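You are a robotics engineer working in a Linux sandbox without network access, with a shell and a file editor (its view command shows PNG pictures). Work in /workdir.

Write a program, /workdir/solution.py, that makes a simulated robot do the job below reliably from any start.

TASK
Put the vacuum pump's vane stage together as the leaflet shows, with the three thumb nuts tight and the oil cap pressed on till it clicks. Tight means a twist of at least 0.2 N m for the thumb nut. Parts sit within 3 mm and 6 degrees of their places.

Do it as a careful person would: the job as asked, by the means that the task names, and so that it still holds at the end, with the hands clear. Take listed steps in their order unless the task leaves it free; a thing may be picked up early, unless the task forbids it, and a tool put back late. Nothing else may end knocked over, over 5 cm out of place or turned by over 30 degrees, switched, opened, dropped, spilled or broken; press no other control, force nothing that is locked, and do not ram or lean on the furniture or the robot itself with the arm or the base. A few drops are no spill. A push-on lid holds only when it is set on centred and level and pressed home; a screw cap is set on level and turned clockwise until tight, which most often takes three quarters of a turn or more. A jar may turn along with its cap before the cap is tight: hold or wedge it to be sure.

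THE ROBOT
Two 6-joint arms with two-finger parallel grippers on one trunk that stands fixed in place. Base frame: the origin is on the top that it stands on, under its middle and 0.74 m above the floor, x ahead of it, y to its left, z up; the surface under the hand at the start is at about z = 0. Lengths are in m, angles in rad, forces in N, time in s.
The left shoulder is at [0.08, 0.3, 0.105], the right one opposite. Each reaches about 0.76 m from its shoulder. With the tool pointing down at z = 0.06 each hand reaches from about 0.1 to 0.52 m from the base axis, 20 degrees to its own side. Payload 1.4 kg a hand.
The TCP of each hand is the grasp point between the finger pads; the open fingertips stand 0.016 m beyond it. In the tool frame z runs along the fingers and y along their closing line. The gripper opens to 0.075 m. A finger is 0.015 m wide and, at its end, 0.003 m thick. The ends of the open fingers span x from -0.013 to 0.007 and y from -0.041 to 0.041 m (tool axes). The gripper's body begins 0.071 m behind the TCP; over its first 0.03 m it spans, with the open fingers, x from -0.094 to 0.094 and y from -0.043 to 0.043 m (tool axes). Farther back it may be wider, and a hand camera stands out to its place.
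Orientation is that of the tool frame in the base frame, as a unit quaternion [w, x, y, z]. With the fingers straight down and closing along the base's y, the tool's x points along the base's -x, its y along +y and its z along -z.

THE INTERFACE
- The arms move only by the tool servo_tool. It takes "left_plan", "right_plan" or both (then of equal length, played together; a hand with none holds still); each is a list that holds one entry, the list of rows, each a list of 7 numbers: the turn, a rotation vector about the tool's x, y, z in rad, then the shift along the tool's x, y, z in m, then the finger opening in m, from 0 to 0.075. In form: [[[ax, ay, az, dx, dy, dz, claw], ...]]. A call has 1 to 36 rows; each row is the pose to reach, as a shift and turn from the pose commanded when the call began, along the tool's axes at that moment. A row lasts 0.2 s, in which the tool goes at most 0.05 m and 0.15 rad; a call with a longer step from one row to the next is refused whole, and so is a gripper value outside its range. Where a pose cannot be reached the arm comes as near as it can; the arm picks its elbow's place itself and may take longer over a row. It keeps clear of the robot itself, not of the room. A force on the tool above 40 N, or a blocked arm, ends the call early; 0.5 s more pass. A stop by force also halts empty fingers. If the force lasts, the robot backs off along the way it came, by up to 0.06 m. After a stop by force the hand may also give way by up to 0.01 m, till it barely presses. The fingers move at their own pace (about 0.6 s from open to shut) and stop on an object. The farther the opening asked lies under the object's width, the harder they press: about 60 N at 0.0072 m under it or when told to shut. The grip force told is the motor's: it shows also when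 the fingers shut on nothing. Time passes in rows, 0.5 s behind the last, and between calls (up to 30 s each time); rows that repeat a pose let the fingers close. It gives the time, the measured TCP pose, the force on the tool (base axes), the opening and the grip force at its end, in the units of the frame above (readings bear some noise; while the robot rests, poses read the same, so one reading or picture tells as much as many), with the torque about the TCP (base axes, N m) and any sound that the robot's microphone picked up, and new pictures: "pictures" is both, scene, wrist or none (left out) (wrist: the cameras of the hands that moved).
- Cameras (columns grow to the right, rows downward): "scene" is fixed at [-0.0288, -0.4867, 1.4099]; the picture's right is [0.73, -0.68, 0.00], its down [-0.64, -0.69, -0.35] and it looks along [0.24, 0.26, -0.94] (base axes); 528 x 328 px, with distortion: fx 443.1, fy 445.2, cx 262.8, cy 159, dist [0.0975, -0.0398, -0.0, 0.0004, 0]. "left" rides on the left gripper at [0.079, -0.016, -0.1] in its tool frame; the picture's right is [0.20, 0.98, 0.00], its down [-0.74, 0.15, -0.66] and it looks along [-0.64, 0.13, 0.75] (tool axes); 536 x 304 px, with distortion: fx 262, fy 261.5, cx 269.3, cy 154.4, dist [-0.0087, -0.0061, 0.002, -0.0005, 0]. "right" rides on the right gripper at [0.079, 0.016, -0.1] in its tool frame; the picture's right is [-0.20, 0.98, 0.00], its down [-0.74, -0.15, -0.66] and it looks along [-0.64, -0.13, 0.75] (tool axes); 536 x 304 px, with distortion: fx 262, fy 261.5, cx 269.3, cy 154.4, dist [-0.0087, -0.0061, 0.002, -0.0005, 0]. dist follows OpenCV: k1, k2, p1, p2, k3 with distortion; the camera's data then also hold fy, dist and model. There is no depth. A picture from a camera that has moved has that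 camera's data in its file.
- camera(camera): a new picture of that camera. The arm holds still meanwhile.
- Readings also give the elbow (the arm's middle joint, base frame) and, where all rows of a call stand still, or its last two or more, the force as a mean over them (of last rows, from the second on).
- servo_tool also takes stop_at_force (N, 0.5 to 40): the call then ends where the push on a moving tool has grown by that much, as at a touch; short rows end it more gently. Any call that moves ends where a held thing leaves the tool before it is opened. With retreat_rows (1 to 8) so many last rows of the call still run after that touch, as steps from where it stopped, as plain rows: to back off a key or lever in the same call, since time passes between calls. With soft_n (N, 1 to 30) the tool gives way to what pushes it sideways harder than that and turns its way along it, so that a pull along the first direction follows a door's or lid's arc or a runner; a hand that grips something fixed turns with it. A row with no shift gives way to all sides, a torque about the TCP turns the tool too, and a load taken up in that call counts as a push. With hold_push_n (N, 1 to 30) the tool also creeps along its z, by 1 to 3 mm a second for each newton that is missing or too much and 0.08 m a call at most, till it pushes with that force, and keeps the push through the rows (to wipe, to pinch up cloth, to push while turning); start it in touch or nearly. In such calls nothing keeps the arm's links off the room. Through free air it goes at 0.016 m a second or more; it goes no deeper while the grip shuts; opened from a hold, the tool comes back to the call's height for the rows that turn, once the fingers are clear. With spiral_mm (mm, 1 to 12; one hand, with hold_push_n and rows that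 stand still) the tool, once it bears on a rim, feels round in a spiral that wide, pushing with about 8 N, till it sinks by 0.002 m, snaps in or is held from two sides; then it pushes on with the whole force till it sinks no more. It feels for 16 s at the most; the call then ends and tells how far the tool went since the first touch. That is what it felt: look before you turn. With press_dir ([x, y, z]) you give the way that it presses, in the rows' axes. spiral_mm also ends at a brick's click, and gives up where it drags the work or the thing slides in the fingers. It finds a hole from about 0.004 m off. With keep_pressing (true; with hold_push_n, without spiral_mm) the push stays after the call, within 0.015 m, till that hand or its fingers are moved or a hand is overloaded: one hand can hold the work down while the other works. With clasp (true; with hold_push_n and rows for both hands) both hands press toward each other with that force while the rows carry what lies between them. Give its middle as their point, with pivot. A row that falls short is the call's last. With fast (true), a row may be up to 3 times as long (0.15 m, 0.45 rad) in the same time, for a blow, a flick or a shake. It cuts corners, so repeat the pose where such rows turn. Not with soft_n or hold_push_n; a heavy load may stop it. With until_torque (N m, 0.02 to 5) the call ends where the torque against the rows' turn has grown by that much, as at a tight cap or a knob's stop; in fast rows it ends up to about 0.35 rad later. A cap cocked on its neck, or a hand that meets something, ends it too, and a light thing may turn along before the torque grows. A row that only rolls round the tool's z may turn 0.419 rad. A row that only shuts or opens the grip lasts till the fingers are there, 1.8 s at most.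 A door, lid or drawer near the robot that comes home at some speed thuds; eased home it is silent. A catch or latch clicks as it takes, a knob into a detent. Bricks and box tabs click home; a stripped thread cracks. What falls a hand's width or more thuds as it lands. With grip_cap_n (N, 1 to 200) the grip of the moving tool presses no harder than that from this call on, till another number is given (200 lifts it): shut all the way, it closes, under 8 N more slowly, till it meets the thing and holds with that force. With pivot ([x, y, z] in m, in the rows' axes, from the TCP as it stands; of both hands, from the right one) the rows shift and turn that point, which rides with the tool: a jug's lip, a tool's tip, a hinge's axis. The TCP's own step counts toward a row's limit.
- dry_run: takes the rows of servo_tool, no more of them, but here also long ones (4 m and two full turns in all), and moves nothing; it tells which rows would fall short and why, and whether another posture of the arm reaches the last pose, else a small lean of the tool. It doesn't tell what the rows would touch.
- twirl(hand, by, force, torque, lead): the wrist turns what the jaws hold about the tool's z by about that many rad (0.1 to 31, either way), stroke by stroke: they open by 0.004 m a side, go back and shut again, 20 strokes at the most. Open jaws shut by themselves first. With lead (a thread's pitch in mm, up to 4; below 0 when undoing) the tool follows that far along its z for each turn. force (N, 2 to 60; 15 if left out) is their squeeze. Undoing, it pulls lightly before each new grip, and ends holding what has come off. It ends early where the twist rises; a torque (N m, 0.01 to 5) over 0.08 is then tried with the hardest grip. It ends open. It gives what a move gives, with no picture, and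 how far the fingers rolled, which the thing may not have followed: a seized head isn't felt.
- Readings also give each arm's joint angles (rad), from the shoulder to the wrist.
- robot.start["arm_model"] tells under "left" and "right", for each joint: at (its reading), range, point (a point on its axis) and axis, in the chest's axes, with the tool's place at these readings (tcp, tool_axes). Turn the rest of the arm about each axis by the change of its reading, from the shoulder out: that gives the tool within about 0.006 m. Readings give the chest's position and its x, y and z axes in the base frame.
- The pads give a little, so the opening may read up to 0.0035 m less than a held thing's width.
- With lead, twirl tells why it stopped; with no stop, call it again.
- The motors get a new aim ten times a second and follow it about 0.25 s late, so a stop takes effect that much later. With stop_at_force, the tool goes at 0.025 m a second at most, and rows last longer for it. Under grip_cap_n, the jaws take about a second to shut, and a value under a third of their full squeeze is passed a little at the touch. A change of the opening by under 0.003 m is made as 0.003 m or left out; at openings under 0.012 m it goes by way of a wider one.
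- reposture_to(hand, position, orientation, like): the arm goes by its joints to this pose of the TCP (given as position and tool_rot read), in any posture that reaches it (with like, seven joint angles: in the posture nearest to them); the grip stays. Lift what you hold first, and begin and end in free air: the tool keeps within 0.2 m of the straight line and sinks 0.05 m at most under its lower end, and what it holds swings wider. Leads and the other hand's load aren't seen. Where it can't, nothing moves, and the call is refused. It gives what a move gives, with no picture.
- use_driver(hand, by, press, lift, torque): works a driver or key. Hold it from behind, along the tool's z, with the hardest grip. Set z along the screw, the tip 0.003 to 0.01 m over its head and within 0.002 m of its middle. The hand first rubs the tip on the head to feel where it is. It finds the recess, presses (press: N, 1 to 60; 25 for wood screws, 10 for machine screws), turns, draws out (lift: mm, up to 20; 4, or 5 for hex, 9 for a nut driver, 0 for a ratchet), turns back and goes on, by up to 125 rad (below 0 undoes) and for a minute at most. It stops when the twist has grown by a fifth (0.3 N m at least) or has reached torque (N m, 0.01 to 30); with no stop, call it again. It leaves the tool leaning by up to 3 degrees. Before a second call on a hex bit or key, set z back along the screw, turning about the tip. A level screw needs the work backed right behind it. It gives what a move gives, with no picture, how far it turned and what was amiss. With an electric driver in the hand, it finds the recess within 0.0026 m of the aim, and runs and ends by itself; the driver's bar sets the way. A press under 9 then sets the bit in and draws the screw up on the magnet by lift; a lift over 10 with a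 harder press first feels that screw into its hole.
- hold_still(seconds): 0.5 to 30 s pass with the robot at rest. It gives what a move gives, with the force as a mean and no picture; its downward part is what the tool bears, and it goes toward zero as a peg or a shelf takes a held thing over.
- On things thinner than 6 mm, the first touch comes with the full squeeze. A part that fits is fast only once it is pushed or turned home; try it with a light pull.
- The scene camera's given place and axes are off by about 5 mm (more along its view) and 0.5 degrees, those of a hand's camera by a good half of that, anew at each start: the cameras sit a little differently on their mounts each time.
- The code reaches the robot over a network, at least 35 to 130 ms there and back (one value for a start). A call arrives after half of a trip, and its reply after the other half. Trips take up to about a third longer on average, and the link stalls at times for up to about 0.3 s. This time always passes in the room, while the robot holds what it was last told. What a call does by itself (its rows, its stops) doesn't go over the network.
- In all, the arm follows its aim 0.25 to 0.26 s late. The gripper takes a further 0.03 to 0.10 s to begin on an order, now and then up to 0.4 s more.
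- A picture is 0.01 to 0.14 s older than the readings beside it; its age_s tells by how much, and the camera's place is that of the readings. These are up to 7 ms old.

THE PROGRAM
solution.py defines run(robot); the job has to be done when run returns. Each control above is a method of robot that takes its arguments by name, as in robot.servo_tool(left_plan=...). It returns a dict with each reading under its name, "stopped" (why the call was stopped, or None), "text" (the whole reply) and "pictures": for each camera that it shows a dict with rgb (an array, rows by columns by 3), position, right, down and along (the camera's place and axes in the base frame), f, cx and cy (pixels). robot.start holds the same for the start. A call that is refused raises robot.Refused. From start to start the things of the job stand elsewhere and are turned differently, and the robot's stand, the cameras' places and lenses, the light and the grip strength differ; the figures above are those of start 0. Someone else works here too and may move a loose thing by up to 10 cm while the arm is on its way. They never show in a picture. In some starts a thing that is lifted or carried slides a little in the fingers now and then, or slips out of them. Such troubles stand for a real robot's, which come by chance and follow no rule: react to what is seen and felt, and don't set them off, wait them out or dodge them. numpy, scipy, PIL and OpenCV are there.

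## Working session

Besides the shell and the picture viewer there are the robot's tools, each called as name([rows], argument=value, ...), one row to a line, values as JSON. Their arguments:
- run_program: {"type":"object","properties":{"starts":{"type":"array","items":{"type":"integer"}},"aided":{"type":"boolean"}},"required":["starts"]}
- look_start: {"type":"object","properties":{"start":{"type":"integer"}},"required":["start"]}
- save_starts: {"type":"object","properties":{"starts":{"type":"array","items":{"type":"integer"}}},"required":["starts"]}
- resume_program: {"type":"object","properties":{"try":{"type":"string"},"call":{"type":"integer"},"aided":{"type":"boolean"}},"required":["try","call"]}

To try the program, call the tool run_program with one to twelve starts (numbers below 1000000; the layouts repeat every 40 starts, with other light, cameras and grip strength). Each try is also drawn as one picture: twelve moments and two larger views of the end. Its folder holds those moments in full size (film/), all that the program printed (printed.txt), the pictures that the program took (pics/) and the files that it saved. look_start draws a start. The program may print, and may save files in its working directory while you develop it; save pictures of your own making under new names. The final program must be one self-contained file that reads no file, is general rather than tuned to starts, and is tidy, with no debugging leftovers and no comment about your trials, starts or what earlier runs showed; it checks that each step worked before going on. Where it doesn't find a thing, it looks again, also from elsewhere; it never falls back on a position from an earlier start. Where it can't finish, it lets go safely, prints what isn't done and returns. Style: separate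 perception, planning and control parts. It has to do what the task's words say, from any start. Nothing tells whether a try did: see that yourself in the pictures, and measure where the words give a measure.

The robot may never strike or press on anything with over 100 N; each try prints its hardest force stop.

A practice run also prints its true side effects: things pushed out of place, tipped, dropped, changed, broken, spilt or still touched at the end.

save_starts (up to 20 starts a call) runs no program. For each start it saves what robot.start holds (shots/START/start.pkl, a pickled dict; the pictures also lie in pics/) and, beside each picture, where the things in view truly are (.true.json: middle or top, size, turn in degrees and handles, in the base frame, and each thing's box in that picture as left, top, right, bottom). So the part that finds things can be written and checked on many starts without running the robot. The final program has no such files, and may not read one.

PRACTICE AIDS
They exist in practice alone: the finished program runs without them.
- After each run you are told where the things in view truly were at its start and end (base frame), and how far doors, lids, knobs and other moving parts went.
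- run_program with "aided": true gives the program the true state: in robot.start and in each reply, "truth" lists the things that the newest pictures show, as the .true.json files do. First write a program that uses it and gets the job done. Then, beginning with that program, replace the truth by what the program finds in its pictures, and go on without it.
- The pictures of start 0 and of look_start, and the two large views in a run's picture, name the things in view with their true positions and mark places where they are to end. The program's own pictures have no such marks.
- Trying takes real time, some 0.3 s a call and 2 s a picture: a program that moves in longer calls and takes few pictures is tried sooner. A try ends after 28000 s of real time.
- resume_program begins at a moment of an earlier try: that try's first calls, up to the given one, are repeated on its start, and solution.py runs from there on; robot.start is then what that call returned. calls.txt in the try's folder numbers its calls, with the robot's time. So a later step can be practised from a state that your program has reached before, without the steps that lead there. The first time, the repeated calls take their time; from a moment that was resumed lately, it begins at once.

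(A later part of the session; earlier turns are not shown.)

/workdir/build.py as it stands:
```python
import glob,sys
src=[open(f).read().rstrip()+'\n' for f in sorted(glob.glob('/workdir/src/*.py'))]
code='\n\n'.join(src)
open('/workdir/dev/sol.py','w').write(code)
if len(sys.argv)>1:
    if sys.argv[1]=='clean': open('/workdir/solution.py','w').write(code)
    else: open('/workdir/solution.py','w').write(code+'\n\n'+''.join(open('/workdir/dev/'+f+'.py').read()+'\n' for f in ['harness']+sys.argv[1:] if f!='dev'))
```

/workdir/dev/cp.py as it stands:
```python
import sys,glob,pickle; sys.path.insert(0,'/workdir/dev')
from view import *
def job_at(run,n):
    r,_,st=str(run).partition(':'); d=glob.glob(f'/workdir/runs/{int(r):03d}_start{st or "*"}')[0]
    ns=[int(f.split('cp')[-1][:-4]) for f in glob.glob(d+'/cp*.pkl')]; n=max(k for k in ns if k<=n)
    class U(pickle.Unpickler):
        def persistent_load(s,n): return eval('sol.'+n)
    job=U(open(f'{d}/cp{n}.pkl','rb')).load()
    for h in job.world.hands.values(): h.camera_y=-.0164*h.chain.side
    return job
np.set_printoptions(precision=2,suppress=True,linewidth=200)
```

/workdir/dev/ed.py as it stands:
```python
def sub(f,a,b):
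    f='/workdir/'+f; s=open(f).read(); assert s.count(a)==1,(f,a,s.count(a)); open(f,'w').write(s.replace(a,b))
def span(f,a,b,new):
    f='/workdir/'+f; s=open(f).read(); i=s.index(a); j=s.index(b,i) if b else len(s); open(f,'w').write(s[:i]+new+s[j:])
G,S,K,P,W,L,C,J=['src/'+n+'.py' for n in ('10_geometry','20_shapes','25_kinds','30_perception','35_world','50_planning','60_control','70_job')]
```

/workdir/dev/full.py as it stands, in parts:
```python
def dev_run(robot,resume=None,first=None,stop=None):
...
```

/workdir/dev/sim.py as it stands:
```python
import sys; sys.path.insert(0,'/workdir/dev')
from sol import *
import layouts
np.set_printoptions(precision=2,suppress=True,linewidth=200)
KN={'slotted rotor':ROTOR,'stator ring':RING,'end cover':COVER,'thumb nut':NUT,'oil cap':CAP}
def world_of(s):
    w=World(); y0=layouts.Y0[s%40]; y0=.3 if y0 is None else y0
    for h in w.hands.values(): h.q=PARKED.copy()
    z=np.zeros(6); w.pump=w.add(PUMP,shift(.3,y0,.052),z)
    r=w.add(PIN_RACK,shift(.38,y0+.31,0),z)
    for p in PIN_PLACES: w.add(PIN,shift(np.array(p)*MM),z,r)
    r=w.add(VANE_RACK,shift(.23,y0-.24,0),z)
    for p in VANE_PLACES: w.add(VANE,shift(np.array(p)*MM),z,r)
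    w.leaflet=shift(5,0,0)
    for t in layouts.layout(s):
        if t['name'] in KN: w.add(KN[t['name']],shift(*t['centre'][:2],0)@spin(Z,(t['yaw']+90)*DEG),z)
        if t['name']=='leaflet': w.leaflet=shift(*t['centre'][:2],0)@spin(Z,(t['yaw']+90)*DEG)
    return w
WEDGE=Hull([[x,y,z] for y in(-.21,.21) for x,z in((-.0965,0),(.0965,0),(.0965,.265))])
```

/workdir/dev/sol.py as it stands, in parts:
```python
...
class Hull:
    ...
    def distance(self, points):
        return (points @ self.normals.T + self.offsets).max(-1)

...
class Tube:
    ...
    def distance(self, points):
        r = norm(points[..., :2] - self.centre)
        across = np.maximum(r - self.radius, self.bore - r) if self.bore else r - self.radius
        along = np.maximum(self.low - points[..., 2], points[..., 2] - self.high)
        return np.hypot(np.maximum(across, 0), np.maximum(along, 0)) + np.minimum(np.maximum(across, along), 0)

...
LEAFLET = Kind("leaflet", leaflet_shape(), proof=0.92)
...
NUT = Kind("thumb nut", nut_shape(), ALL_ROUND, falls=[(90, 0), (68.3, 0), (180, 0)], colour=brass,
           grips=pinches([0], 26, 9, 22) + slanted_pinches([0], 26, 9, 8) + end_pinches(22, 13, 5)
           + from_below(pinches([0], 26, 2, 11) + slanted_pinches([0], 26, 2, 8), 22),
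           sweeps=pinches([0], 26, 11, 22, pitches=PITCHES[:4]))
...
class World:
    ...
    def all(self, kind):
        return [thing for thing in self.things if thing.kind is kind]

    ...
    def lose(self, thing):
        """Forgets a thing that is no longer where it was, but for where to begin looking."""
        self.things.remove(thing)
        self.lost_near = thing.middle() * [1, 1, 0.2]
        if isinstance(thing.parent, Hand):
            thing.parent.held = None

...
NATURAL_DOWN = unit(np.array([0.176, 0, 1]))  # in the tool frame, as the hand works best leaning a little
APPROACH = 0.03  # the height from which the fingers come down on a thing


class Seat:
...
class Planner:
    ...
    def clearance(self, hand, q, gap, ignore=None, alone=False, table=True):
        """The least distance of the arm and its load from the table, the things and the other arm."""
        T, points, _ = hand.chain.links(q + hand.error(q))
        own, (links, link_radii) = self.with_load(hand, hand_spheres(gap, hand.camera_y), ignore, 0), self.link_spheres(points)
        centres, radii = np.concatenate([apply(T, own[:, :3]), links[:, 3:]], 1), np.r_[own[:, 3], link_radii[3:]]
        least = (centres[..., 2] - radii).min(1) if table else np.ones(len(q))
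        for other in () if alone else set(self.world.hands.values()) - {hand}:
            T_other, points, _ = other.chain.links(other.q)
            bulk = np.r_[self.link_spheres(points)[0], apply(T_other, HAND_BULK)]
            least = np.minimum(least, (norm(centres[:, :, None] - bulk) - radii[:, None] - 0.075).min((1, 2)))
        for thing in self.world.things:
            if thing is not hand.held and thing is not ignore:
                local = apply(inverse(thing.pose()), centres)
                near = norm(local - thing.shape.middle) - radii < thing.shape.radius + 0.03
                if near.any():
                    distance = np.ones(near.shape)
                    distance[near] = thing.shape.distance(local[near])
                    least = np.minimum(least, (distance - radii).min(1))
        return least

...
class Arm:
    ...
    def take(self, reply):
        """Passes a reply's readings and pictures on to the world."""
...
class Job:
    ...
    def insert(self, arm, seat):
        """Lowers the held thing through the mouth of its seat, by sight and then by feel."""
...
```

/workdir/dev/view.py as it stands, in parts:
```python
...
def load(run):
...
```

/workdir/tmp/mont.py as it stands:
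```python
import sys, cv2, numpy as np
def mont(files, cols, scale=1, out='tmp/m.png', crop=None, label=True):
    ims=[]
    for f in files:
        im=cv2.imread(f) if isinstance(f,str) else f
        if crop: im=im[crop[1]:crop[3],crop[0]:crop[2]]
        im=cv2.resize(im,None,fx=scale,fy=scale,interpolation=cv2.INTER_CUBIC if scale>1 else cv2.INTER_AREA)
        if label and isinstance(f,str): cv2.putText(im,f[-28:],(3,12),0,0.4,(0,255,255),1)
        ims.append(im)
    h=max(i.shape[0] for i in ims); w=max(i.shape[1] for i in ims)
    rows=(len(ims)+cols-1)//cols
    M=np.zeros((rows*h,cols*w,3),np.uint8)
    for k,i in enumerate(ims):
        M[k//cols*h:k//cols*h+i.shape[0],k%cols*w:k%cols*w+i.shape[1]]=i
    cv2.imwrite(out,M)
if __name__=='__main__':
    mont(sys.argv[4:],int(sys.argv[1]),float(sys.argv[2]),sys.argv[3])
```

```bash
cd /workdir && ls runs | tail -3 && dev/tr 37 | grep -v "servo_tool\|reposture" | head -60 | cut -c1-170
```

```text
036_start72
036_start74
037_start63
[673]   dry every row is in reach
[673] grip thumb nut right yaw -60 pitch -30 -30 26 aside 0.019 open 75 room 9 0.03
[674] at grip [ -1.47   1.37   7.16 -13.19  -1.58  28.01]
[676] at grip [-0.02  0.52  1.76 -3.94 -1.67  6.66]
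[678] at grip [-0.1   0.65  1.83 -3.78 -1.9   6.9 ]
[680] at grip [-0.02  0.65  1.83 -3.84 -1.95  7.06]
[682] at grip [ 0.06  0.61  1.75 -3.94 -2.06  7.22]
[682] TROUBLE the fingers do not get to it
[686]   dry right hand would fall short: row 5, 6, 7, 8, 9, 10, 11 (row 5: the arm would meet the robot's body; short by 0.007 m and 0.035 rad
[687]   dry right hand would fall short: row 33, 34, 35, 36 (row 33: the arm would meet the robot's body; short by 0.005 m and 0.052 rad; no c
[688]   dry right hand would fall short: row 9, 10, 11 (row 9: the arm would meet the robot's body; short by 0.004 m and 0.0 rad; no clear pos
[689]   dry right hand would fall short: row 33, 34, 35, 36 (row 33: the arm would meet the robot's body; short by 0.003 m and 0.052 rad; no c
[690]   dry right hand would fall short: row 36 (row 36: the arm would meet the robot's body; short by 0.028 m and 0.0 rad; no clear posture r
[690] TROUBLE no grip on it is left to try
[696]   dry every row is in reach
[696] fish out thumb nut right [ 112. -333.   11.] [ -0.91  17.5  -50.67  19.21  11.68  13.26]
[697] at grip [ 0.21 -0.34  0.2  -2.79  2.15 14.7 ]
[699] at grip [-0.17 -0.23  0.02  0.18  0.43  0.18]
[699] at grip [-0.17 -0.23  0.02 -3.73  2.56 14.51]
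[700] at grip [-0.02  0.04  0.01 -0.05  0.44  0.46]
[703] presented [ 0.3 -1.2  0. ] [ 5.2  1.  13.5]
[705] at 4 [-0.3 -0.3 -0. ] [ 0.5 -0.6  3.3]
[706] at -2 [ 0.1 -0.5  0. ] [-0.5 -0.1 -0.5]
[709]   dry every row is in reach
[709] grip thumb nut right yaw -7 pitch 10 10 26 aside 0.0 open 42 room 39 0.03
[710] at grip [ 0.03 -0.24  0.41  3.55 -0.61 30.95]
[712] at grip [-0.12 -0.04 -0.29 -0.51  0.44 -0.84]
[713] gap 24.799999999999997 26.0
[714] in hand [ 0.24 -1.12  1.12 -1.12 -0.12 -0.31]
[715] presented [-0.5 -0.4  0. ] [-2.1 -0.4 28.4]
[717] at 19 [-0.5  0.1  0. ] [-0.2 -1.1 16.8]
[718] at 19 [ 0.  -0.4  0. ] [-0.4  0.6 18.7]
[719] at 8 [ 0.1 -0.2  0. ] [-0.2  0.3 14.2]
[720] spiral [ 0.9  0.  -0. ] [ 1.5 -0.9  5.8]
[723] left True [-0.5 -1.8  0. ] [ 1.  -0.7  6.5]
[724] at grip [ 0.61 -0.33 -0.37  6.62 -1.78 29.39]
[726] at grip [-0.27  0.29  0.27  0.58  0.47  0.34]
[727] gap 25.1 26.0
[731] stroke 0.00 [-0.5 -1.4  0. ] [0.3 0.  6.7]
[731] at grip [ 0.02 -0.15 -0.36 -0.98 -0.14  1.1 ]
[733] gap 24.799999999999997 26.0
[736] wring 5 0.05 -0.05
[737] wring 11 0.06 0.0
[738] wring 17 0.06 0.01
[739] wring 23 0.04 -0.04
[740] wring 29 0.06 0.01
[741] wring 35 0.09 0.02
[742] wring 40 0.06 -0.01
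[743] wring 46 0.09 -0.01
[744] wring 51 0.02 -0.04
[745] wring 57 0.07 -0.01
[746] wring 62 0.07 -0.02
[747] wring 67 0.03 -0.08
[748] wring 70 0.05 -0.02
[750] stroke 0.09 [-0.6 -1.3  0. ] [0.2 0.  6.3]
[750] at grip [-0.01  0.15 -0.29 -0.26 -1.06  1.01]
[752] gap 24.5 26.0
[756] stroke 0.00 [-0.8 -1.2  0. ] [ 0.2 -0.   5.7]
[756] at grip [ 0.04  0.16 -0.23  0.47 -0.52 -0.37]
[758] gap 24.5 26.0
```

View /workdir/runs/037_start63/film.png

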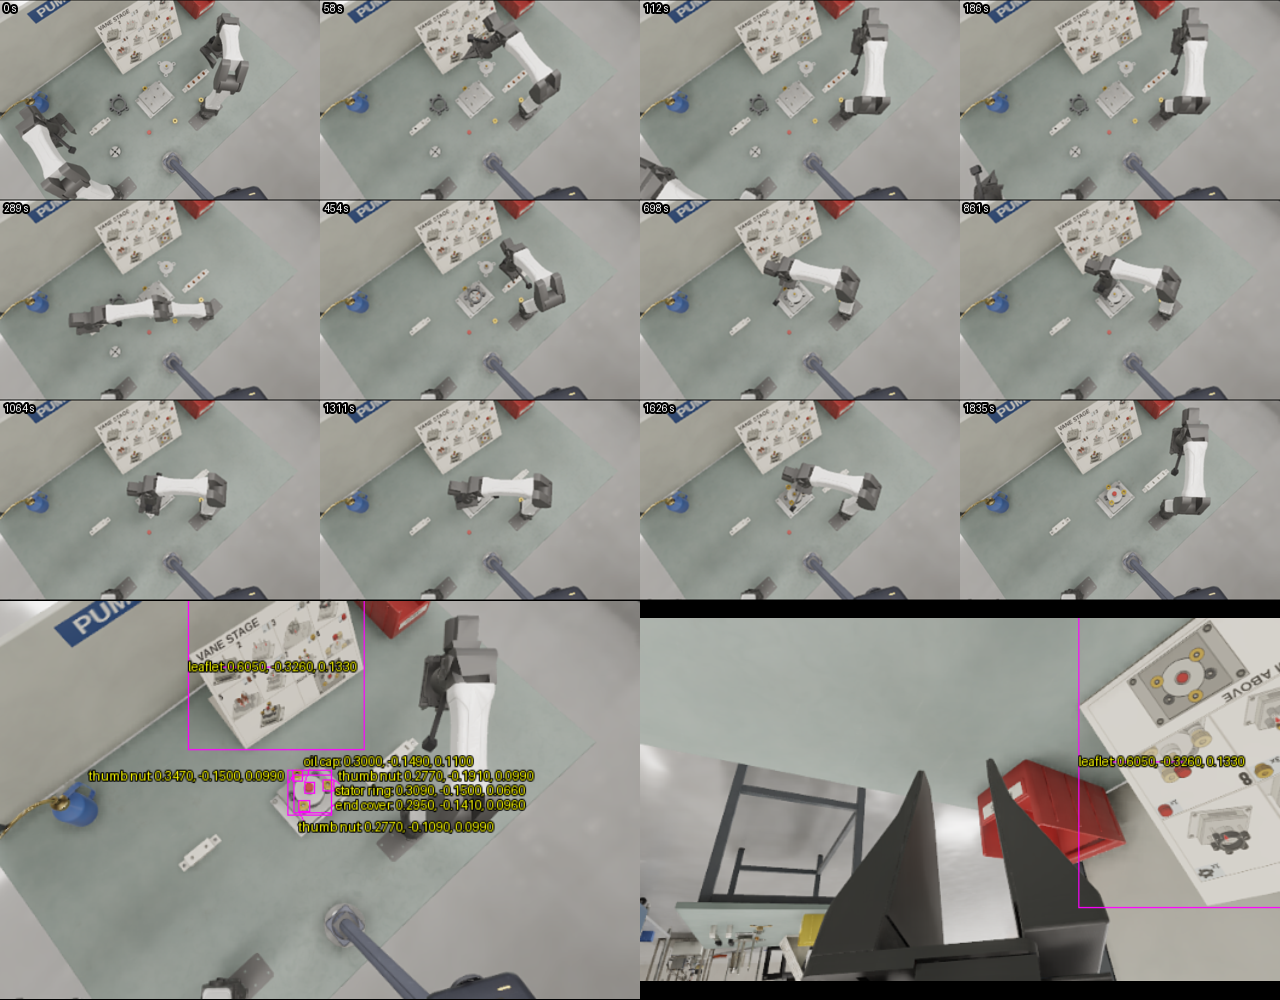

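```bash
cd /workdir && dev/tr 36:58 | grep "TROUBLE\|DONE\|found\|CHECK" | tail -22 | cut -c1-150; tail -3 runs/036_start58/calls.txt; dev/tr 36:74 | grep "TROUBLE\|found\|^.[0-9]*. grip" | cut -c1-150 | head -40
```

```text
[172] CHECKPOINT
[185] DONE end cover
[185] CHECKPOINT
[299] DONE thumb nut
[299] CHECKPOINT
[418] DONE thumb nut
[418] CHECKPOINT
[426] TROUBLE it slipped out of the fingers
[436] found thumb nut 0.78 212 [82.4 70.1 12. ] [-0.18 -0.91  0.37] -11
[453] TROUBLE it slipped out of the fingers
[459] found thumb nut 0.76 126 [58.7 15.4 13. ] [-0.33 -0.95  0.  ] -19
[475] TROUBLE no grip on it is left to try
[478] TROUBLE there is no way to grip it
[483] TROUBLE no grip on it is left to try
[486] TROUBLE there is no way to grip it
[489] TROUBLE there is no way to grip it
[493] TROUBLE no grip on it is left to try
[496] TROUBLE there is no way to grip it
[499] TROUBLE there is no way to grip it
[503] TROUBLE no grip on it is left to try
[506] TROUBLE there is no way to grip it
    job.complete(seat); job.log.append(seat); say('DONE',seat.kind.name);  checkpoint(job)
506 1259.9 s servo_tool
507 1271.8 s servo_tool
508 1271.9 s camera
[6] found stator ring 0.8 638 [341.4 -94.6  14. ] [-0.  0.  1.] 154
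[6] found pin rack 0.94 190 [379.9  11.3   7.4] [-0.  0.  1.] 0
[6] found rotor 0.86 308 [ 103.3 -161.6   14. ] [0. 0. 1.] 10
[12] found oil cap 0.78 80 [ 434.7 -242.8    8. ] [-0. -0.  1.] 0
[14] found leaflet 0.98 352 [ 588.  -421.2  132.5] [-0.  0.  1.] 7
[14] found thumb nut 0.92 72 [ 146.1 -277.3   11. ] [ 0. -0.  1.] 0
[16] found end cover 0.83 540 [ 351.5 -478.3   15.5] [0. 0. 1.] 103
[16] found vane rack 0.9 308 [ 234.8 -537.9    6.3] [-0.  0.  1.] -179
[16] found thumb nut 0.9 124 [ 197.9 -338.1   11. ] [-0. -0.  1.] 0
[19] found thumb nut 0.91 126 [  62.8 -484.5   11. ] [0. 0. 1.] 0
[22] found pump base 0.89 901 [ 302.  -295.5   51.6] [ 0. -0.  1.] 1
[24] grip dowel pin right yaw 76 pitch 10 10 8 aside 0.0 open 24 room 8 0.03
[46] grip dowel pin right yaw 46 pitch 9 10 8 aside 0.0 open 24 room 9 0.03
[64] grip rotor right yaw 41 pitch -10 -10 52 aside 0.0 open 68 room 1000 0.03
[79] grip stator ring right yaw 94 pitch 20 20 11 aside 0.0 open 27 room 16 0.03
[94] grip vane right yaw 1 pitch 10 10 6 aside 0.0 open 22 room 9 0.03
[107] grip vane right yaw 1 pitch 10 10 6 aside 0.0 open 22 room 9 0.03
[122] grip vane right yaw 2 pitch 10 10 6 aside 0.0 open 22 room 9 0.03
[136] grip vane right yaw 1 pitch 10 10 6 aside 0.0 open 22 room 9 0.03
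[149] grip end cover right yaw -47 pitch 10 10 28 aside 0.0 open 43 room 39 0.03
[154] TROUBLE it slipped out of the fingers
[158] found end cover 0.91 770 [ 354.  -477.7   15.5] [0. 0. 1.] 102
[162] grip end cover right yaw 72 pitch 10 10 28 aside 0.0 open 43 room 43 0.03
[175] grip thumb nut right yaw -120 pitch 10 10 26 aside 0.0 open 42 room 1000 0.03
[182] TROUBLE it slipped out of the fingers
[188] found thumb nut 0.92 166 [ 179.6 -485.5   11. ] [0. 0. 1.] 0
[192] grip thumb nut right yaw -15 pitch 10 10 26 aside 0.0 open 42 room 16 0.03
[292] grip thumb nut right yaw -90 pitch -20 -20 26 aside 0.0 open 36 room 4 0.03
[297] TROUBLE it slipped out of the fingers
[301] found thumb nut 0.84 222 [ 192.8 -376.7   13. ] [ 0.82 -0.57  0.  ] 55
[307] grip thumb nut left yaw -135 pitch 50 50 26 aside 0.0 open 36 room 5 0.03
[422] grip thumb nut right yaw -35 pitch -10 80 26 aside 0.0 open 36 room 6 0.045
[435] grip thumb nut right yaw 151 pitch -40 50 26 aside 0.0 open 42 room 49 0.03
[549] grip oil cap right yaw -30 pitch 10 10 22 aside 0.0 open 38 room 11 0.03
```

```bash
cd /workdir && cat > dev/res.py <<'EOF'
def _first(job):
    for t in job.world.things: t.misses=0
    t,=[t for t in job.world.all(NUT) if not t.fitted]
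    job.world.lose(t); job.world.lost_near=np.array([.06,.02,.002]); NCALL[0]=459; open('n0','w').write('459')
    for a in job.arms.values():
        a.command=None; a.take(a.robot.start); a.opening=a.hand.gap
def run(robot): dev_run(robot,'/workdir/runs/036_start58/cp418.pkl',_first)
EOF
python build.py full res && cat > tmp/lf.py <<'EOF'
import sys; sys.path.insert(0,'/workdir/dev')
from cp import *
import pickle
f=open('/workdir/runs/036_start74/calls.pkl','rb'); n=0; last=None
while True:
    try: name,k,r=pickle.load(f)
    except EOFError: break
    if isinstance(r,dict):
        for t in r.get('truth',[]):
            if t['name'].endswith('leaflet'):
                cur=(t['centre'],t['yaw'])
                if cur!=last: print(n,cur); last=cur
                seen=n
    n+=1
EOF
python tmp/lf.py
```

```text
0 ([0.583, -0.426, 0.133], -84.0)
552 ([0.586, -0.427, 0.133], -85.0)
555 ([0.587, -0.427, 0.133], -85.0)
```

resume_program(try="036_start58", call=459, aided=true)

```text
start 58: the program ran to its end; ended at 1572 s after 174 calls; force stops 0; side effects: none; picture: runs/038_start58/film.png
truly, at the start (base frame, m): dowel pin middle [0.38, 0.632, 0.021], turned -90.0 degrees; dowel pin middle [0.38, 0.588, 0.021], turned -90.0 degrees; slotted rotor middle [0.181, 0.615, 0.014], turned 12.0 degrees; stator ring middle [0.346, 0.479, 0.014], turned 1.0 degrees; end cover middle [0.329, -0.069, 0.016], turned -74.0 degrees; thumb nut middle [0.073, 0.155, 0.011], turned -8.0 degrees; thumb nut middle [0.06, 0.072, 0.011], turned -27.0 degrees; oil cap middle [0.466, 0.517, 0.008], turned -159.0 degrees; parts bin middle [0.62, -0.28, 0.063], turned -92.0 degrees; leaflet middle [0.602, 0.061, 0.133], turned -86.0 degrees
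truly, at the end (base frame, m): dowel pin middle [0.323, 0.341, 0.057], turned 119.0 degrees; stator ring middle [0.309, 0.3, 0.066], turned -90.0 degrees; end cover middle [0.296, 0.309, 0.096], turned 30.0 degrees; thumb nut middle [0.277, 0.341, 0.099], turned 129.0 degrees; thumb nut middle [0.347, 0.3, 0.099], turned 101.0 degrees; thumb nut middle [0.277, 0.259, 0.099], turned -45.0 degrees; oil cap middle [0.3, 0.3, 0.11], turned -159.0 degrees
thumb nut: no grip on it is left to try
The vane stage is together, the nuts are tight and the cap is on.
```

```bash
cd /workdir && dev/tr 38 | grep -v "servo_tool\|reposture" | head -22 | cut -c1-150; dev/tr 36:74 548 556 v | cut -c1-170; python dev/view.py 36:74 550 552 553
```

```text
[461] found thumb nut 0.75 172 [65.5 16.8 13. ] [-0.33 -0.95 -0.  ] -19
[469]   dry every row is in reach
[469] grip thumb nut right yaw -18 pitch -5 0 22 aside 0.0 open 38 room 47 0.03
[469] doubt thumb nut 27.488949640703737
[470] TROUBLE no grip on it is left to try
[475]   dry every row is in reach
[475] fish out thumb nut right [62. 17. 13.] [ -7.75  34.94  -2.44   8.19 -16.81  23.67]
[476] at grip [ 0.66  0.07 -0.04 -8.14  2.04 12.94]
[477] at grip [ 0.18  0.22  0.39  0.14  0.52 -1.24]
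[477] at grip [ 0.18  0.22  0.39 -8.34  2.52 10.97]
[478] at grip [-0.25  0.24 -0.32 -0.31 -0.62 -1.05]
[481] presented [-0.4 -0.1 -0.1] [ 1.7 -1.6 11.5]
[483] at 4 [-0.2 -0.  -0.2] [-0.4 -0.8  2.6]
[484] at 4 [-0.1 -0.  -0.7] [ 0.1 -0.4  3.6]
[485] at -2 [-0.1 -0.   0.2] [-0.3 -0.6 -0.9]
[488]   dry every row is in reach
[488] grip thumb nut right yaw -76 pitch -40 50 26 aside 0.0 open 42 room 99 0.03
[493]   dry every row is in reach
[493] grip thumb nut right yaw -77 pitch -30 60 26 aside 0.0 open 42 room 102 0.03
[494] at grip [  0.68   0.44  -3.04 -11.72   4.51  25.86]
[496] at grip [ 0.03 -0.26 -0.54 -0.16  0.24 -0.56]
[497] gap 24.5 26.0
[548]   reposture_to right rows 0 t 1418.2 gap 0.075 F [-0.6, 0.1, -0.8] M [0.04, 0.02, 0.01]  
[549]   dry every row is in reach
[549] grip oil cap right yaw -30 pitch 10 10 22 aside 0.0 open 38 room 11 0.03
[550]   servo_tool right rows 25 t 1423.9 gap 0.0381 F [0.8, 0.0, 0.0] M [-0.04, -0.02, 0.02]  
[550]      see pump base sup 0.89 len  420 chi   2.9 [ 0.2 -0.  -0.   0.4 -0.6 -0.1]
[550]      see oil cap   sup 0.76 len  234 chi   3.1 [-0.1  0.  -0.   0.6 -0.6 -0.9]
[550] at grip [-0.03  0.03  0.62  4.77 -0.56 30.12]
[551]   reposture_to right rows 0 t 1424.8 gap 0.0381 F [-1.4, -0.2, 0.1] M [0.02, 0.02, 0.01]  
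[552]   servo_tool right rows 7 t 1426.8 gap 0.0381 F [-0.3, 0.1, 0.7] M [0.02, -0.07, 0.0]  
[552]      see pump base sup 0.87 len  672 chi   4.7 [ 0.3  0.1  0.  -0.1  0.2  0.5]
[552]      see oil cap   sup 0.82 len  258 chi   5.4 [-0.   0.1 -0.   0.4 -0.9 -0.9]
[552] at grip [ 0.34  0.65 -0.14  2.04 -1.24  3.8 ]
[553]   servo_tool right rows 5 t 1428.5 gap 0.0381 F [-0.4, -0.3, -0.1] M [0.01, -0.03, 0.01]  
[553]      see pump base sup 0.88 len  490 chi   3.5 [0.2 0.  0.  0.1 0.2 0.4]
[553]      see oil cap   sup 0.78 len  258 chi   7.9 [-0.1  0.1 -0.   0.3 -1.  -0.9]
[553] at grip [ 0.17  0.52  0.64  1.59 -0.54  2.7 ]
[554]   servo_tool right rows 5 t 1430.2 gap 0.0381 F [0.1, 0.0, 0.5] M [-0.01, -0.03, -0.01]  
[554]      see pump base sup 0.85 len  498 chi   1.9 [ 0.1  0.1  0.1 -0.1  0.2  0.1]
[554]      see oil cap   sup 0.81 len  258 chi   1.2 [-0.   0.   0.   0.2 -0.3 -0.4]
[554] at grip [ 0.17  0.51  0.63  1.52 -0.66  2.73]
[555]   servo_tool right rows 5 t 1431.9 gap 0.0381 F [-1.1, -0.5, 0.3] M [0.03, -0.02, -0.01]  
[555]      see pump base sup 0.85 len  504 chi   1.5 [ 0.2  0.   0.1 -0.   0.3  0.3]
[555]      see oil cap   sup 0.86 len  260 chi   2.0 [-0.   0.  -0.   0.4 -0.3 -0.4]
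[555] at grip [-0.04  0.26  0.66  0.74 -0.42  1.07]
[556]   servo_tool right rows 4 t 1433.4 gap 0.0208 F [-0.6, -0.4, 0.3] M [-0.01, -0.01, -0.03]  
[556] gap 20.799999999999997 22.0
```

View /workdir/tmp/a.png

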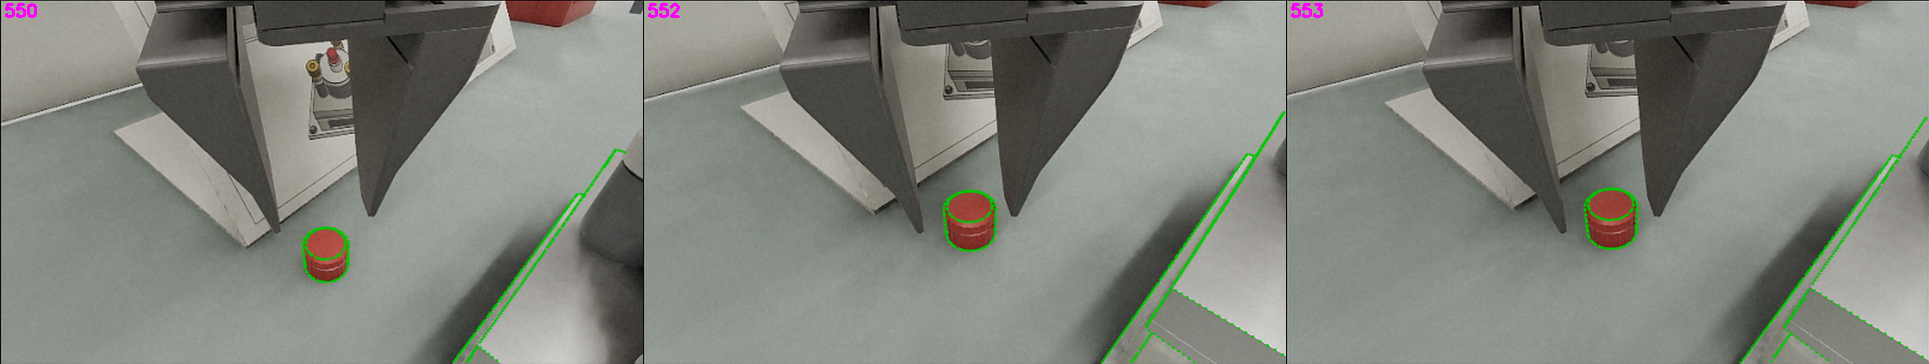

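```bash
cd /workdir && cat > tmp/e2.py <<'EOF'
import sys; sys.path.insert(0,'/workdir/dev')
from ed import *
sub(L,'''                    distance[near] = thing.shape.distance(local[near])
''','''                    distance[near] = thing.shape.distance(local[near]) - LEAFLET_BERTH * (thing.kind is LEAFLET)
''')
sub(L,'''APPROACH = 0.03  # the height from which the fingers come down on a thing
''','''APPROACH = 0.03  # the height from which the fingers come down on a thing
LEAFLET_BERTH = 0.012  # it is only ever seen from afar
''')
EOF
python tmp/e2.py && python build.py && sed -n 1,40p tmp/feas.py && timeout 550 python tmp/feas.py 2>&1 | tail -45 | cut -c1-200
```

```text
import sys; sys.path.insert(0,'/workdir/dev')
from sim import *
for s in map(int,sys.argv[1:]):
    w=world_of(s); job=Job.__new__(Job); job.world=w; p=job.planner=Planner(w); out=[]
    for seat in job.seats():
        if seat.done: continue
        if not job.loose(seat):
            out.append("?"+seat.kind.name[-5:]); seat.done=True
            if seat.kind in (ROTOR,COVER): w.add(seat.kind,seat.local,np.zeros(6),seat.parent).fitted=True
            continue
        G=p.grips(job.loose(seat),seat)
        if G:
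            t,h,k=G[0]; c=p.grip_costs(h,t).ravel()[k]; T=t.pose()@t.kind.grips[k]; pitch=round(np.arcsin(-T[2,0])/DEG)
            if c>3 or pitch<-20: out.append(f"{t.name[-5:]}:c{c:.1f},p{pitch},a{t.kind.asides[k]*1e3:.0f},n{len(G)}")
        else:
            t=job.loose(seat)[0]
            try: p.spare_seat(t,seat); out.append(t.name[-5:]+':spare')
            except Trouble: out.append(t.name[-5:]+':NONE')
        t.put(seat.parent,seat.local,np.zeros(6)); t.fitted=True; seat.done=True
        if seat.kind is NUT:
            try: p.stroke(t,seat)
            except Trouble: out.append('NOSTROKE')
    print(s,*out,flush=True)
```

```bash
cd /workdir && (OMP_NUM_THREADS=1 timeout 550 python tmp/feas.py $(seq 0 2 39) > tmp/f0.txt 2>&1 & OMP_NUM_THREADS=1 timeout 550 python tmp/feas.py $(seq 1 2 39) > tmp/f1.txt 2>&1; wait); cat tmp/f0.txt tmp/f1.txt | sort -n | awk 'NF>1' | cut -c1-160; sed -i "s/^DROPS=.*/DROPS={'dowel pin':(2,),'vane':(2,),'end cover':(1,),'thumb nut':(1,3),'oil cap':(1,)}/" dev/drop.py; python build.py full drop
```

```text
7 ?b nut
10 ?rotor
14  ring:spare
16 ?b nut
21 ?b nut
22 ?b nut
23 b nut:c5.0,p-30,a0,n15
28 ?l cap
34 ?b nut
35 ?b nut
```

run_program(starts=[40,42,43,44,46,48,52,64], aided=true)

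```text
start 40: the program ran to its end; ended at 711 s after 260 calls; force stops 0; side effects: none; picture: runs/039_start40/film.png
truly, at the start (base frame, m): dowel pin middle [0.38, 0.232, 0.021], turned -90.0 degrees; dowel pin middle [0.38, 0.188, 0.021], turned -90.0 degrees; slotted rotor middle [0.307, 0.085, 0.014], turned -87.0 degrees; stator ring middle [0.161, -0.043, 0.014], turned 159.0 degrees; end cover middle [0.434, -0.377, 0.016], turned -132.0 degrees; thumb nut middle [0.445, -0.273, 0.011], turned 52.0 degrees; thumb nut middle [0.501, -0.162, 0.011], turned -115.0 degrees; thumb nut middle [0.164, -0.349, 0.011], turned 84.0 degrees; oil cap middle [0.344, 0.317, 0.008], turned 164.0 degrees; leaflet middle [0.643, -0.269, 0.133], turned -90.0 degrees; oil can middle [0.66, 0.4, 0.093], turned -75.0 degrees
truly, at the end (base frame, m): slotted rotor middle [0.297, -0.1, 0.066], turned 0.0 degrees; stator ring middle [0.313, -0.094, 0.11], turned -101.0 degrees; end cover middle [0.434, -0.377, 0.016], turned -132.0 degrees; thumb nut middle [0.445, -0.273, 0.011], turned 52.0 degrees; thumb nut middle [0.501, -0.162, 0.011], turned -115.0 degrees; oil cap middle [0.344, 0.317, 0.008], turned 164.0 degrees
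dowel pin: it slipped out of the fingers
stator ring: it is not in its place
olution.py", line 1996, in search
    raise Impasse("found no " + ", no ".join(kind.name for kind in kinds))
<run_path>.Impasse: found no stator ring

Not done: 1 x stator ring, 4 x vane, 1 x end cover, 3 x thumb nut, 1 x oil cap.

start 42: the program ran to its end; ended at 2312 s after 1001 calls; force stops 0; side effects: none; picture: runs/039_start42/film.png
truly, at the start (base frame, m): dowel pin middle [0.38, 0.332, 0.021], turned -90.0 degrees; dowel pin middle [0.38, 0.288, 0.021], turned -90.0 degrees; slotted rotor middle [0.174, 0.453, 0.014], turned -105.0 degrees; stator ring middle [0.207, 0.23, 0.014], turned 164.0 degrees; vane middle [0.23, -0.259, 0.018], turned 0.0 degrees; vane middle [0.23, -0.297, 0.018], turned 0.0 degrees; end cover middle [0.31, -0.408, 0.016], turned 86.0 degrees; thumb nut middle [0.077, -0.081, 0.011], turned -102.0 degrees; thumb nut middle [0.183, -0.004, 0.011], turned 142.0 degrees; thumb nut middle [0.283, -0.17, 0.011], turned -129.0 degrees; oil cap middle [0.43, -0.085, 0.008], turned 7.0 degrees; leaflet middle [0.59, -0.14, 0.133], turned -88.0 degrees; parts bin middle [0.62, -0.58, 0.063], turned -92.0 degrees
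truly, at the end (base frame, m): stator ring middle [0.309, 0.0, 0.066], turned -90.0 degrees; end cover middle [0.295, 0.009, 0.095], turned 30.0 degrees; thumb nut middle [0.277, 0.041, 0.099], turned 102.0 degrees; thumb nut middle [0.277, -0.041, 0.099], turned -169.0 degrees; thumb nut middle [0.347, 0.0, 0.099], turned 73.0 degrees; oil cap middle [0.3, 0.001, 0.11], turned -94.0 degrees
dowel pin: it slipped out of the fingers
dowel pin: there is no free way for the arm
dowel pin: no grip on it is left to try
dowel pin: it is not where it seemed to be
stator ring: it slipped out of the fingers
vane: it slipped out of the fingers
end cover: it slipped out of the fingers
thumb nut: it slipped out of the fingers
thumb nut: it slipped out of the fingers
oil cap: it slipped out of the fingers
The vane stage is together, the nuts are tight and the cap is on.

start 43: the program ran to its end; ended at 478 s after 206 calls; force stops 0; side effects: vp vane2 is still touched; picture: runs/039_start43/film.png
truly, at the start (base frame, m): dowel pin middle [0.38, 0.232, 0.021], turned -90.0 degrees; dowel pin middle [0.38, 0.188, 0.021], turned -90.0 degrees; slotted rotor middle [0.478, 0.175, 0.014], turned 81.0 degrees; stator ring middle [0.172, 0.109, 0.014], turned -57.0 degrees; end cover middle [0.408, -0.412, 0.016], turned 167.0 degrees; thumb nut middle [0.143, -0.024, 0.011], turned -1.0 degrees; thumb nut middle [0.403, 0.02, 0.011], turned -49.0 degrees; thumb nut middle [0.29, 0.046, 0.011], turned -160.0 degrees; oil cap middle [0.335, 0.159, 0.008], turned -97.0 degrees; leaflet middle [0.633, -0.278, 0.133], turned -92.0 degrees; oil can middle [0.66, 0.4, 0.093], turned -75.0 degrees
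truly, at the end (base frame, m): dowel pin middle [0.323, -0.059, 0.057], turned 14.0 degrees; slotted rotor middle [0.297, -0.1, 0.066], turned 0.0 degrees; stator ring middle [0.309, -0.1, 0.066], turned -90.0 degrees; vane middle [0.297, -0.082, 0.066], turned 91.0 degrees; vane middle [0.279, -0.1, 0.066], turned 0.0 degrees; vane middle [0.252, -0.364, 0.14], turned -20.0 degrees; vane middle [0.315, -0.1, 0.066], turned -1.0 degrees; end cover middle [0.408, -0.412, 0.016], turned 167.0 degrees; thumb nut middle [0.143, -0.024, 0.011], turned -1.0 degrees; thumb nut middle [0.403, 0.02, 0.011], turned -49.0 degrees; thumb nut middle [0.29, 0.046, 0.011], turned -160.0 degrees; oil cap middle [0.335, 0.159, 0.008], turned -97.0 degrees; leaflet middle [0.633, -0.278, 0.133], turned -92.0 degrees
dowel pin: it slipped out of the fingers
vane: it slipped out of the fingers
vane: the fingers missed it
vane: the fingers missed it
vane: it is not where it seemed to be
vane: there is no way to grip it
vane: there is no way to grip it
vane: there is no way to grip it
vane: there is no way to grip it
vane: there is no way to grip it
vane: there is no way to grip it
vane: there is no way to grip it
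vane: there is no way to grip it
vane: there is no way to grip it
~^^^^^^^^^^^^^^^^^^^^^^^^^^^^
  File "solution.py", line 1875, in persist
    raise Impasse(f"{name}: giving up")
<run_path>.Impasse: vane: giving up

Not done: 1 x vane, 1 x end cover, 3 x thumb nut, 1 x oil cap.

start 44: the program ran to its end; ended at 1806 s after 755 calls; force stops 0; side effects: none; picture: runs/039_start44/film.png
truly, at the start (base frame, m): slotted rotor middle [0.276, 0.612, 0.014], turned -15.0 degrees; stator ring middle [0.103, 0.479, 0.014], turned 43.0 degrees; end cover middle [0.369, -0.067, 0.016], turned 143.0 degrees; thumb nut middle [0.315, 0.458, 0.011], turned -125.0 degrees; thumb nut middle [0.354, 0.037, 0.011], turned 70.0 degrees; thumb nut middle [0.22, -0.077, 0.011], turned 10.0 degrees; oil cap middle [0.441, 0.332, 0.008], turned -73.0 degrees; parts bin middle [0.62, -0.28, 0.063], turned -92.0 degrees; leaflet middle [0.612, 0.07, 0.133], turned -96.0 degrees
truly, at the end (base frame, m): dowel pin middle [0.323, 0.259, 0.059], turned 92.0 degrees; dowel pin middle [0.323, 0.341, 0.057], turned -118.0 degrees; stator ring middle [0.309, 0.3, 0.066], turned -90.0 degrees; end cover middle [0.295, 0.292, 0.096], turned 150.0 degrees; thumb nut middle [0.277, 0.341, 0.099], turned -70.0 degrees; thumb nut middle [0.347, 0.3, 0.099], turned 104.0 degrees; thumb nut middle [0.277, 0.259, 0.099], turned 29.0 degrees; oil cap middle [0.3, 0.301, 0.11], turned -14.0 degrees
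dowel pin: it slipped out of the fingers
vane: it slipped out of the fingers
vane: the fingertips cannot get on top of it
end cover: it slipped out of the fingers
thumb nut: it slipped out of the fingers
thumb nut: it slipped out of the fingers
oil cap: it slipped out of the fingers
The vane stage is together, the nuts are tight and the cap is on.

start 46: the program ran to its end; ended at 2249 s after 968 calls; force stops 0; side effects: none; picture: runs/039_start46/film.png
truly, at the start (base frame, m): dowel pin middle [0.38, 0.332, 0.021], turned -90.0 degrees; dowel pin middle [0.38, 0.288, 0.021], turned -90.0 degrees; slotted rotor middle [0.263, 0.456, 0.014], turned 41.0 degrees; stator ring middle [0.258, 0.258, 0.014], turned 65.0 degrees; vane middle [0.23, -0.183, 0.018], turned 0.0 degrees; vane middle [0.23, -0.221, 0.018], turned 0.0 degrees; vane middle [0.23, -0.259, 0.018], turned 0.0 degrees; vane middle [0.23, -0.297, 0.018], turned 0.0 degrees; end cover middle [0.37, -0.274, 0.016], turned 170.0 degrees; thumb nut middle [0.337, -0.135, 0.011], turned -29.0 degrees; thumb nut middle [0.116, -0.095, 0.011], turned 81.0 degrees; thumb nut middle [0.331, -0.39, 0.011], turned -6.0 degrees; leaflet middle [0.59, -0.207, 0.133], turned -89.0 degrees; oil can middle [0.66, 0.5, 0.093], turned -75.0 degrees; parts bin middle [0.62, -0.58, 0.063], turned -92.0 degrees
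truly, at the end (base frame, m): dowel pin middle [0.323, -0.041, 0.061], turned -18.0 degrees; stator ring middle [0.309, 0.0, 0.066], turned -90.0 degrees; end cover middle [0.295, -0.008, 0.096], turned 150.0 degrees; thumb nut middle [0.347, 0.0, 0.099], turned 123.0 degrees; oil cap middle [0.3, 0.001, 0.11], turned -142.0 degrees
dowel pin: it slipped out of the fingers
dowel pin: it is not where it seemed to be
stator ring: it sticks on the way in
stator ring: it sticks on the way in
stator ring: it sticks on the way in
stator ring: it sticks on the way in
stator ring: it sticks on the way in
stator ring: it sticks on the way in
stator ring: it sticks on the way in
stator ring: it sticks on the way in
vane: it slipped out of the fingers
end cover: it slipped out of the fingers
thumb nut: it slipped out of the fingers
thumb nut: it slipped out of the fingers
oil cap: it slipped out of the fingers
The vane stage is together, the nuts are tight and the cap is on.

start 48: the program ran to its end; ended at 1710 s after 705 calls; force stops 0; side effects: none; picture: runs/039_start48/film.png
truly, at the start (base frame, m): slotted rotor middle [0.503, 0.503, 0.014], turned -44.0 degrees; stator ring middle [0.218, 0.383, 0.014], turned 77.0 degrees; vane middle [0.23, 0.017, 0.018], turned 0.0 degrees; vane middle [0.23, -0.021, 0.018], turned 0.0 degrees; vane middle [0.23, -0.059, 0.018], turned 0.0 degrees; vane middle [0.23, -0.097, 0.018], turned 0.0 degrees; end cover middle [0.119, 0.126, 0.016], turned 121.0 degrees; thumb nut middle [0.378, 0.037, 0.011], turned 50.0 degrees; thumb nut middle [0.305, -0.037, 0.011], turned -14.0 degrees; thumb nut middle [0.438, 0.199, 0.011], turned 92.0 degrees; oil cap middle [0.245, 0.593, 0.008], turned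 108.0 degrees; parts bin middle [0.62, -0.38, 0.063], turned -92.0 degrees; leaflet middle [0.57, -0.06, 0.133], turned -96.0 degrees
truly, at the end (base frame, m): dowel pin middle [0.324, 0.159, 0.057], turned 164.0 degrees; stator ring middle [0.309, 0.2, 0.066], turned -90.0 degrees; end cover middle [0.295, 0.192, 0.096], turned 150.0 degrees; thumb nut middle [0.347, 0.2, 0.099], turned 20.0 degrees; thumb nut middle [0.277, 0.159, 0.099], turned -72.0 degrees; thumb nut middle [0.277, 0.241, 0.099], turned 169.0 degrees; oil cap middle [0.3, 0.201, 0.11], turned 131.0 degrees
dowel pin: it slipped out of the fingers
vane: it slipped out of the fingers
end cover: it slipped out of the fingers
thumb nut: it slipped out of the fingers
thumb nut: it slipped out of the fingers
oil cap: it slipped out of the fingers
The vane stage is together, the nuts are tight and the cap is on.

start 52: the program ran to its end; ended at 1773 s after 690 calls; force stops 0; side effects: none; picture: runs/039_start52/film.png
truly, at the start (base frame, m): dowel pin middle [0.38, 0.632, 0.021], turned -90.0 degrees; dowel pin middle [0.38, 0.588, 0.021], turned -90.0 degrees; slotted rotor middle [0.301, 0.463, 0.014], turned 69.0 degrees; stator ring middle [0.424, 0.246, 0.014], turned -77.0 degrees; vane middle [0.23, 0.117, 0.018], turned 0.0 degrees; vane middle [0.23, 0.079, 0.018], turned 0.0 degrees; vane middle [0.23, 0.041, 0.018], turned 0.0 degrees; vane middle [0.23, 0.003, 0.018], turned 0.0 degrees; end cover middle [0.339, -0.1, 0.016], turned -148.0 degrees; thumb nut middle [0.294, 0.162, 0.011], turned -83.0 degrees; thumb nut middle [0.165, 0.383, 0.011], turned -115.0 degrees; thumb nut middle [0.103, 0.04, 0.011], turned -172.0 degrees; oil cap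 middle [0.067, 0.506, 0.008], turned -96.0 degrees; parts bin middle [0.62, -0.28, 0.063], turned -92.0 degrees; leaflet middle [0.625, 0.073, 0.133], turned -90.0 degrees
truly, at the end (base frame, m): dowel pin middle [0.323, 0.259, 0.057], turned 34.0 degrees; stator ring middle [0.309, 0.3, 0.066], turned -90.0 degrees; end cover middle [0.295, 0.292, 0.095], turned 150.0 degrees; thumb nut middle [0.347, 0.3, 0.099], turned -25.0 degrees; thumb nut middle [0.277, 0.259, 0.099], turned -84.0 degrees; thumb nut middle [0.277, 0.341, 0.099], turned 65.0 degrees; oil cap middle [0.3, 0.301, 0.11], turned 74.0 degrees
dowel pin: it slipped out of the fingers
vane: it slipped out of the fingers
vane: it slipped out of the fingers
end cover: it slipped out of the fingers
thumb nut: it slipped out of the fingers
thumb nut: it slipped out of the fingers
oil cap: it slipped out of the fingers
The vane stage is together, the nuts are tight and the cap is on.

start 64: the program ran to its end; ended at 318 s after 113 calls; force stops 0; side effects: none; picture: runs/039_start64/film.png
truly, at the start (base frame, m): dowel pin middle [0.38, 0.232, 0.021], turned -90.0 degrees; dowel pin middle [0.38, 0.188, 0.021], turned -90.0 degrees; slotted rotor middle [0.165, -0.019, 0.014], turned 152.0 degrees; stator ring middle [0.431, 0.063, 0.014], turned -79.0 degrees; vane middle [0.23, -0.283, 0.018], turned 0.0 degrees; vane middle [0.23, -0.321, 0.018], turned 0.0 degrees; vane middle [0.23, -0.359, 0.018], turned 0.0 degrees; vane middle [0.23, -0.397, 0.018], turned 0.0 degrees; end cover middle [0.367, -0.397, 0.016], turned -170.0 degrees; thumb nut middle [0.154, -0.214, 0.011], turned -121.0 degrees; thumb nut middle [0.165, -0.161, 0.011], turned 6.0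 degrees; thumb nut middle [0.427, -0.057, 0.011], turned 9.0 degrees; oil cap middle [0.193, -0.089, 0.008], turned -112.0 degrees; leaflet middle [0.555, -0.301, 0.133], turned -91.0 degrees; oil can middle [0.66, 0.4, 0.093], turned -75.0 degrees
truly, at the end (base frame, m): dowel pin middle [0.39, 0.086, 0.032], turned -159.0 degrees; dowel pin middle [0.323, -0.059, 0.057], turned 15.0 degrees; slotted rotor middle [0.165, -0.019, 0.014], turned 152.0 degrees; stator ring middle [0.431, 0.063, 0.014], turned -79.0 degrees; vane middle [0.23, -0.283, 0.018], turned 0.0 degrees; vane middle [0.23, -0.321, 0.018], turned 0.0 degrees; vane middle [0.23, -0.359, 0.018], turned 0.0 degrees; vane middle [0.23, -0.397, 0.018], turned 0.0 degrees; end cover middle [0.367, -0.397, 0.016], turned -170.0 degrees; thumb nut middle [0.154, -0.214, 0.011], turned -121.0 degrees; thumb nut middle [0.165, -0.161, 0.011], turned 6.0 degrees; thumb nut middle [0.427, -0.057, 0.011], turned 9.0 degrees; oil cap middle [0.193, -0.089, 0.008], turned -112.0 degrees; leaflet middle [0.555, -0.301, 0.133], turned -91.0 degrees
dowel pin: it slipped out of the fingers
dowel pin: there is no free way for the arm
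dowel pin: there is no free way for the arm
dowel pin: there is no free way for the arm
dowel pin: there is no free way for the arm
dowel pin: there is no free way for the arm
dowel pin: there is no free way for the arm
dowel pin: there is no free way for the arm
dowel pin: there is no free way for the arm
dowel pin: there is no free way for the arm
dowel pin: there is no free way for the arm
dowel pin: there is no free way for the arm
^^^^^^^^^^^^^^^^^^^^^^^^
  File "solution.py", line 1875, in persist
    raise Impasse(f"{name}: giving up")
<run_path>.Impasse: dowel pin: giving up

Not done: 1 x dowel pin, 1 x rotor, 1 x stator ring, 4 x vane, 1 x end cover, 3 x thumb nut, 1 x oil cap.
```

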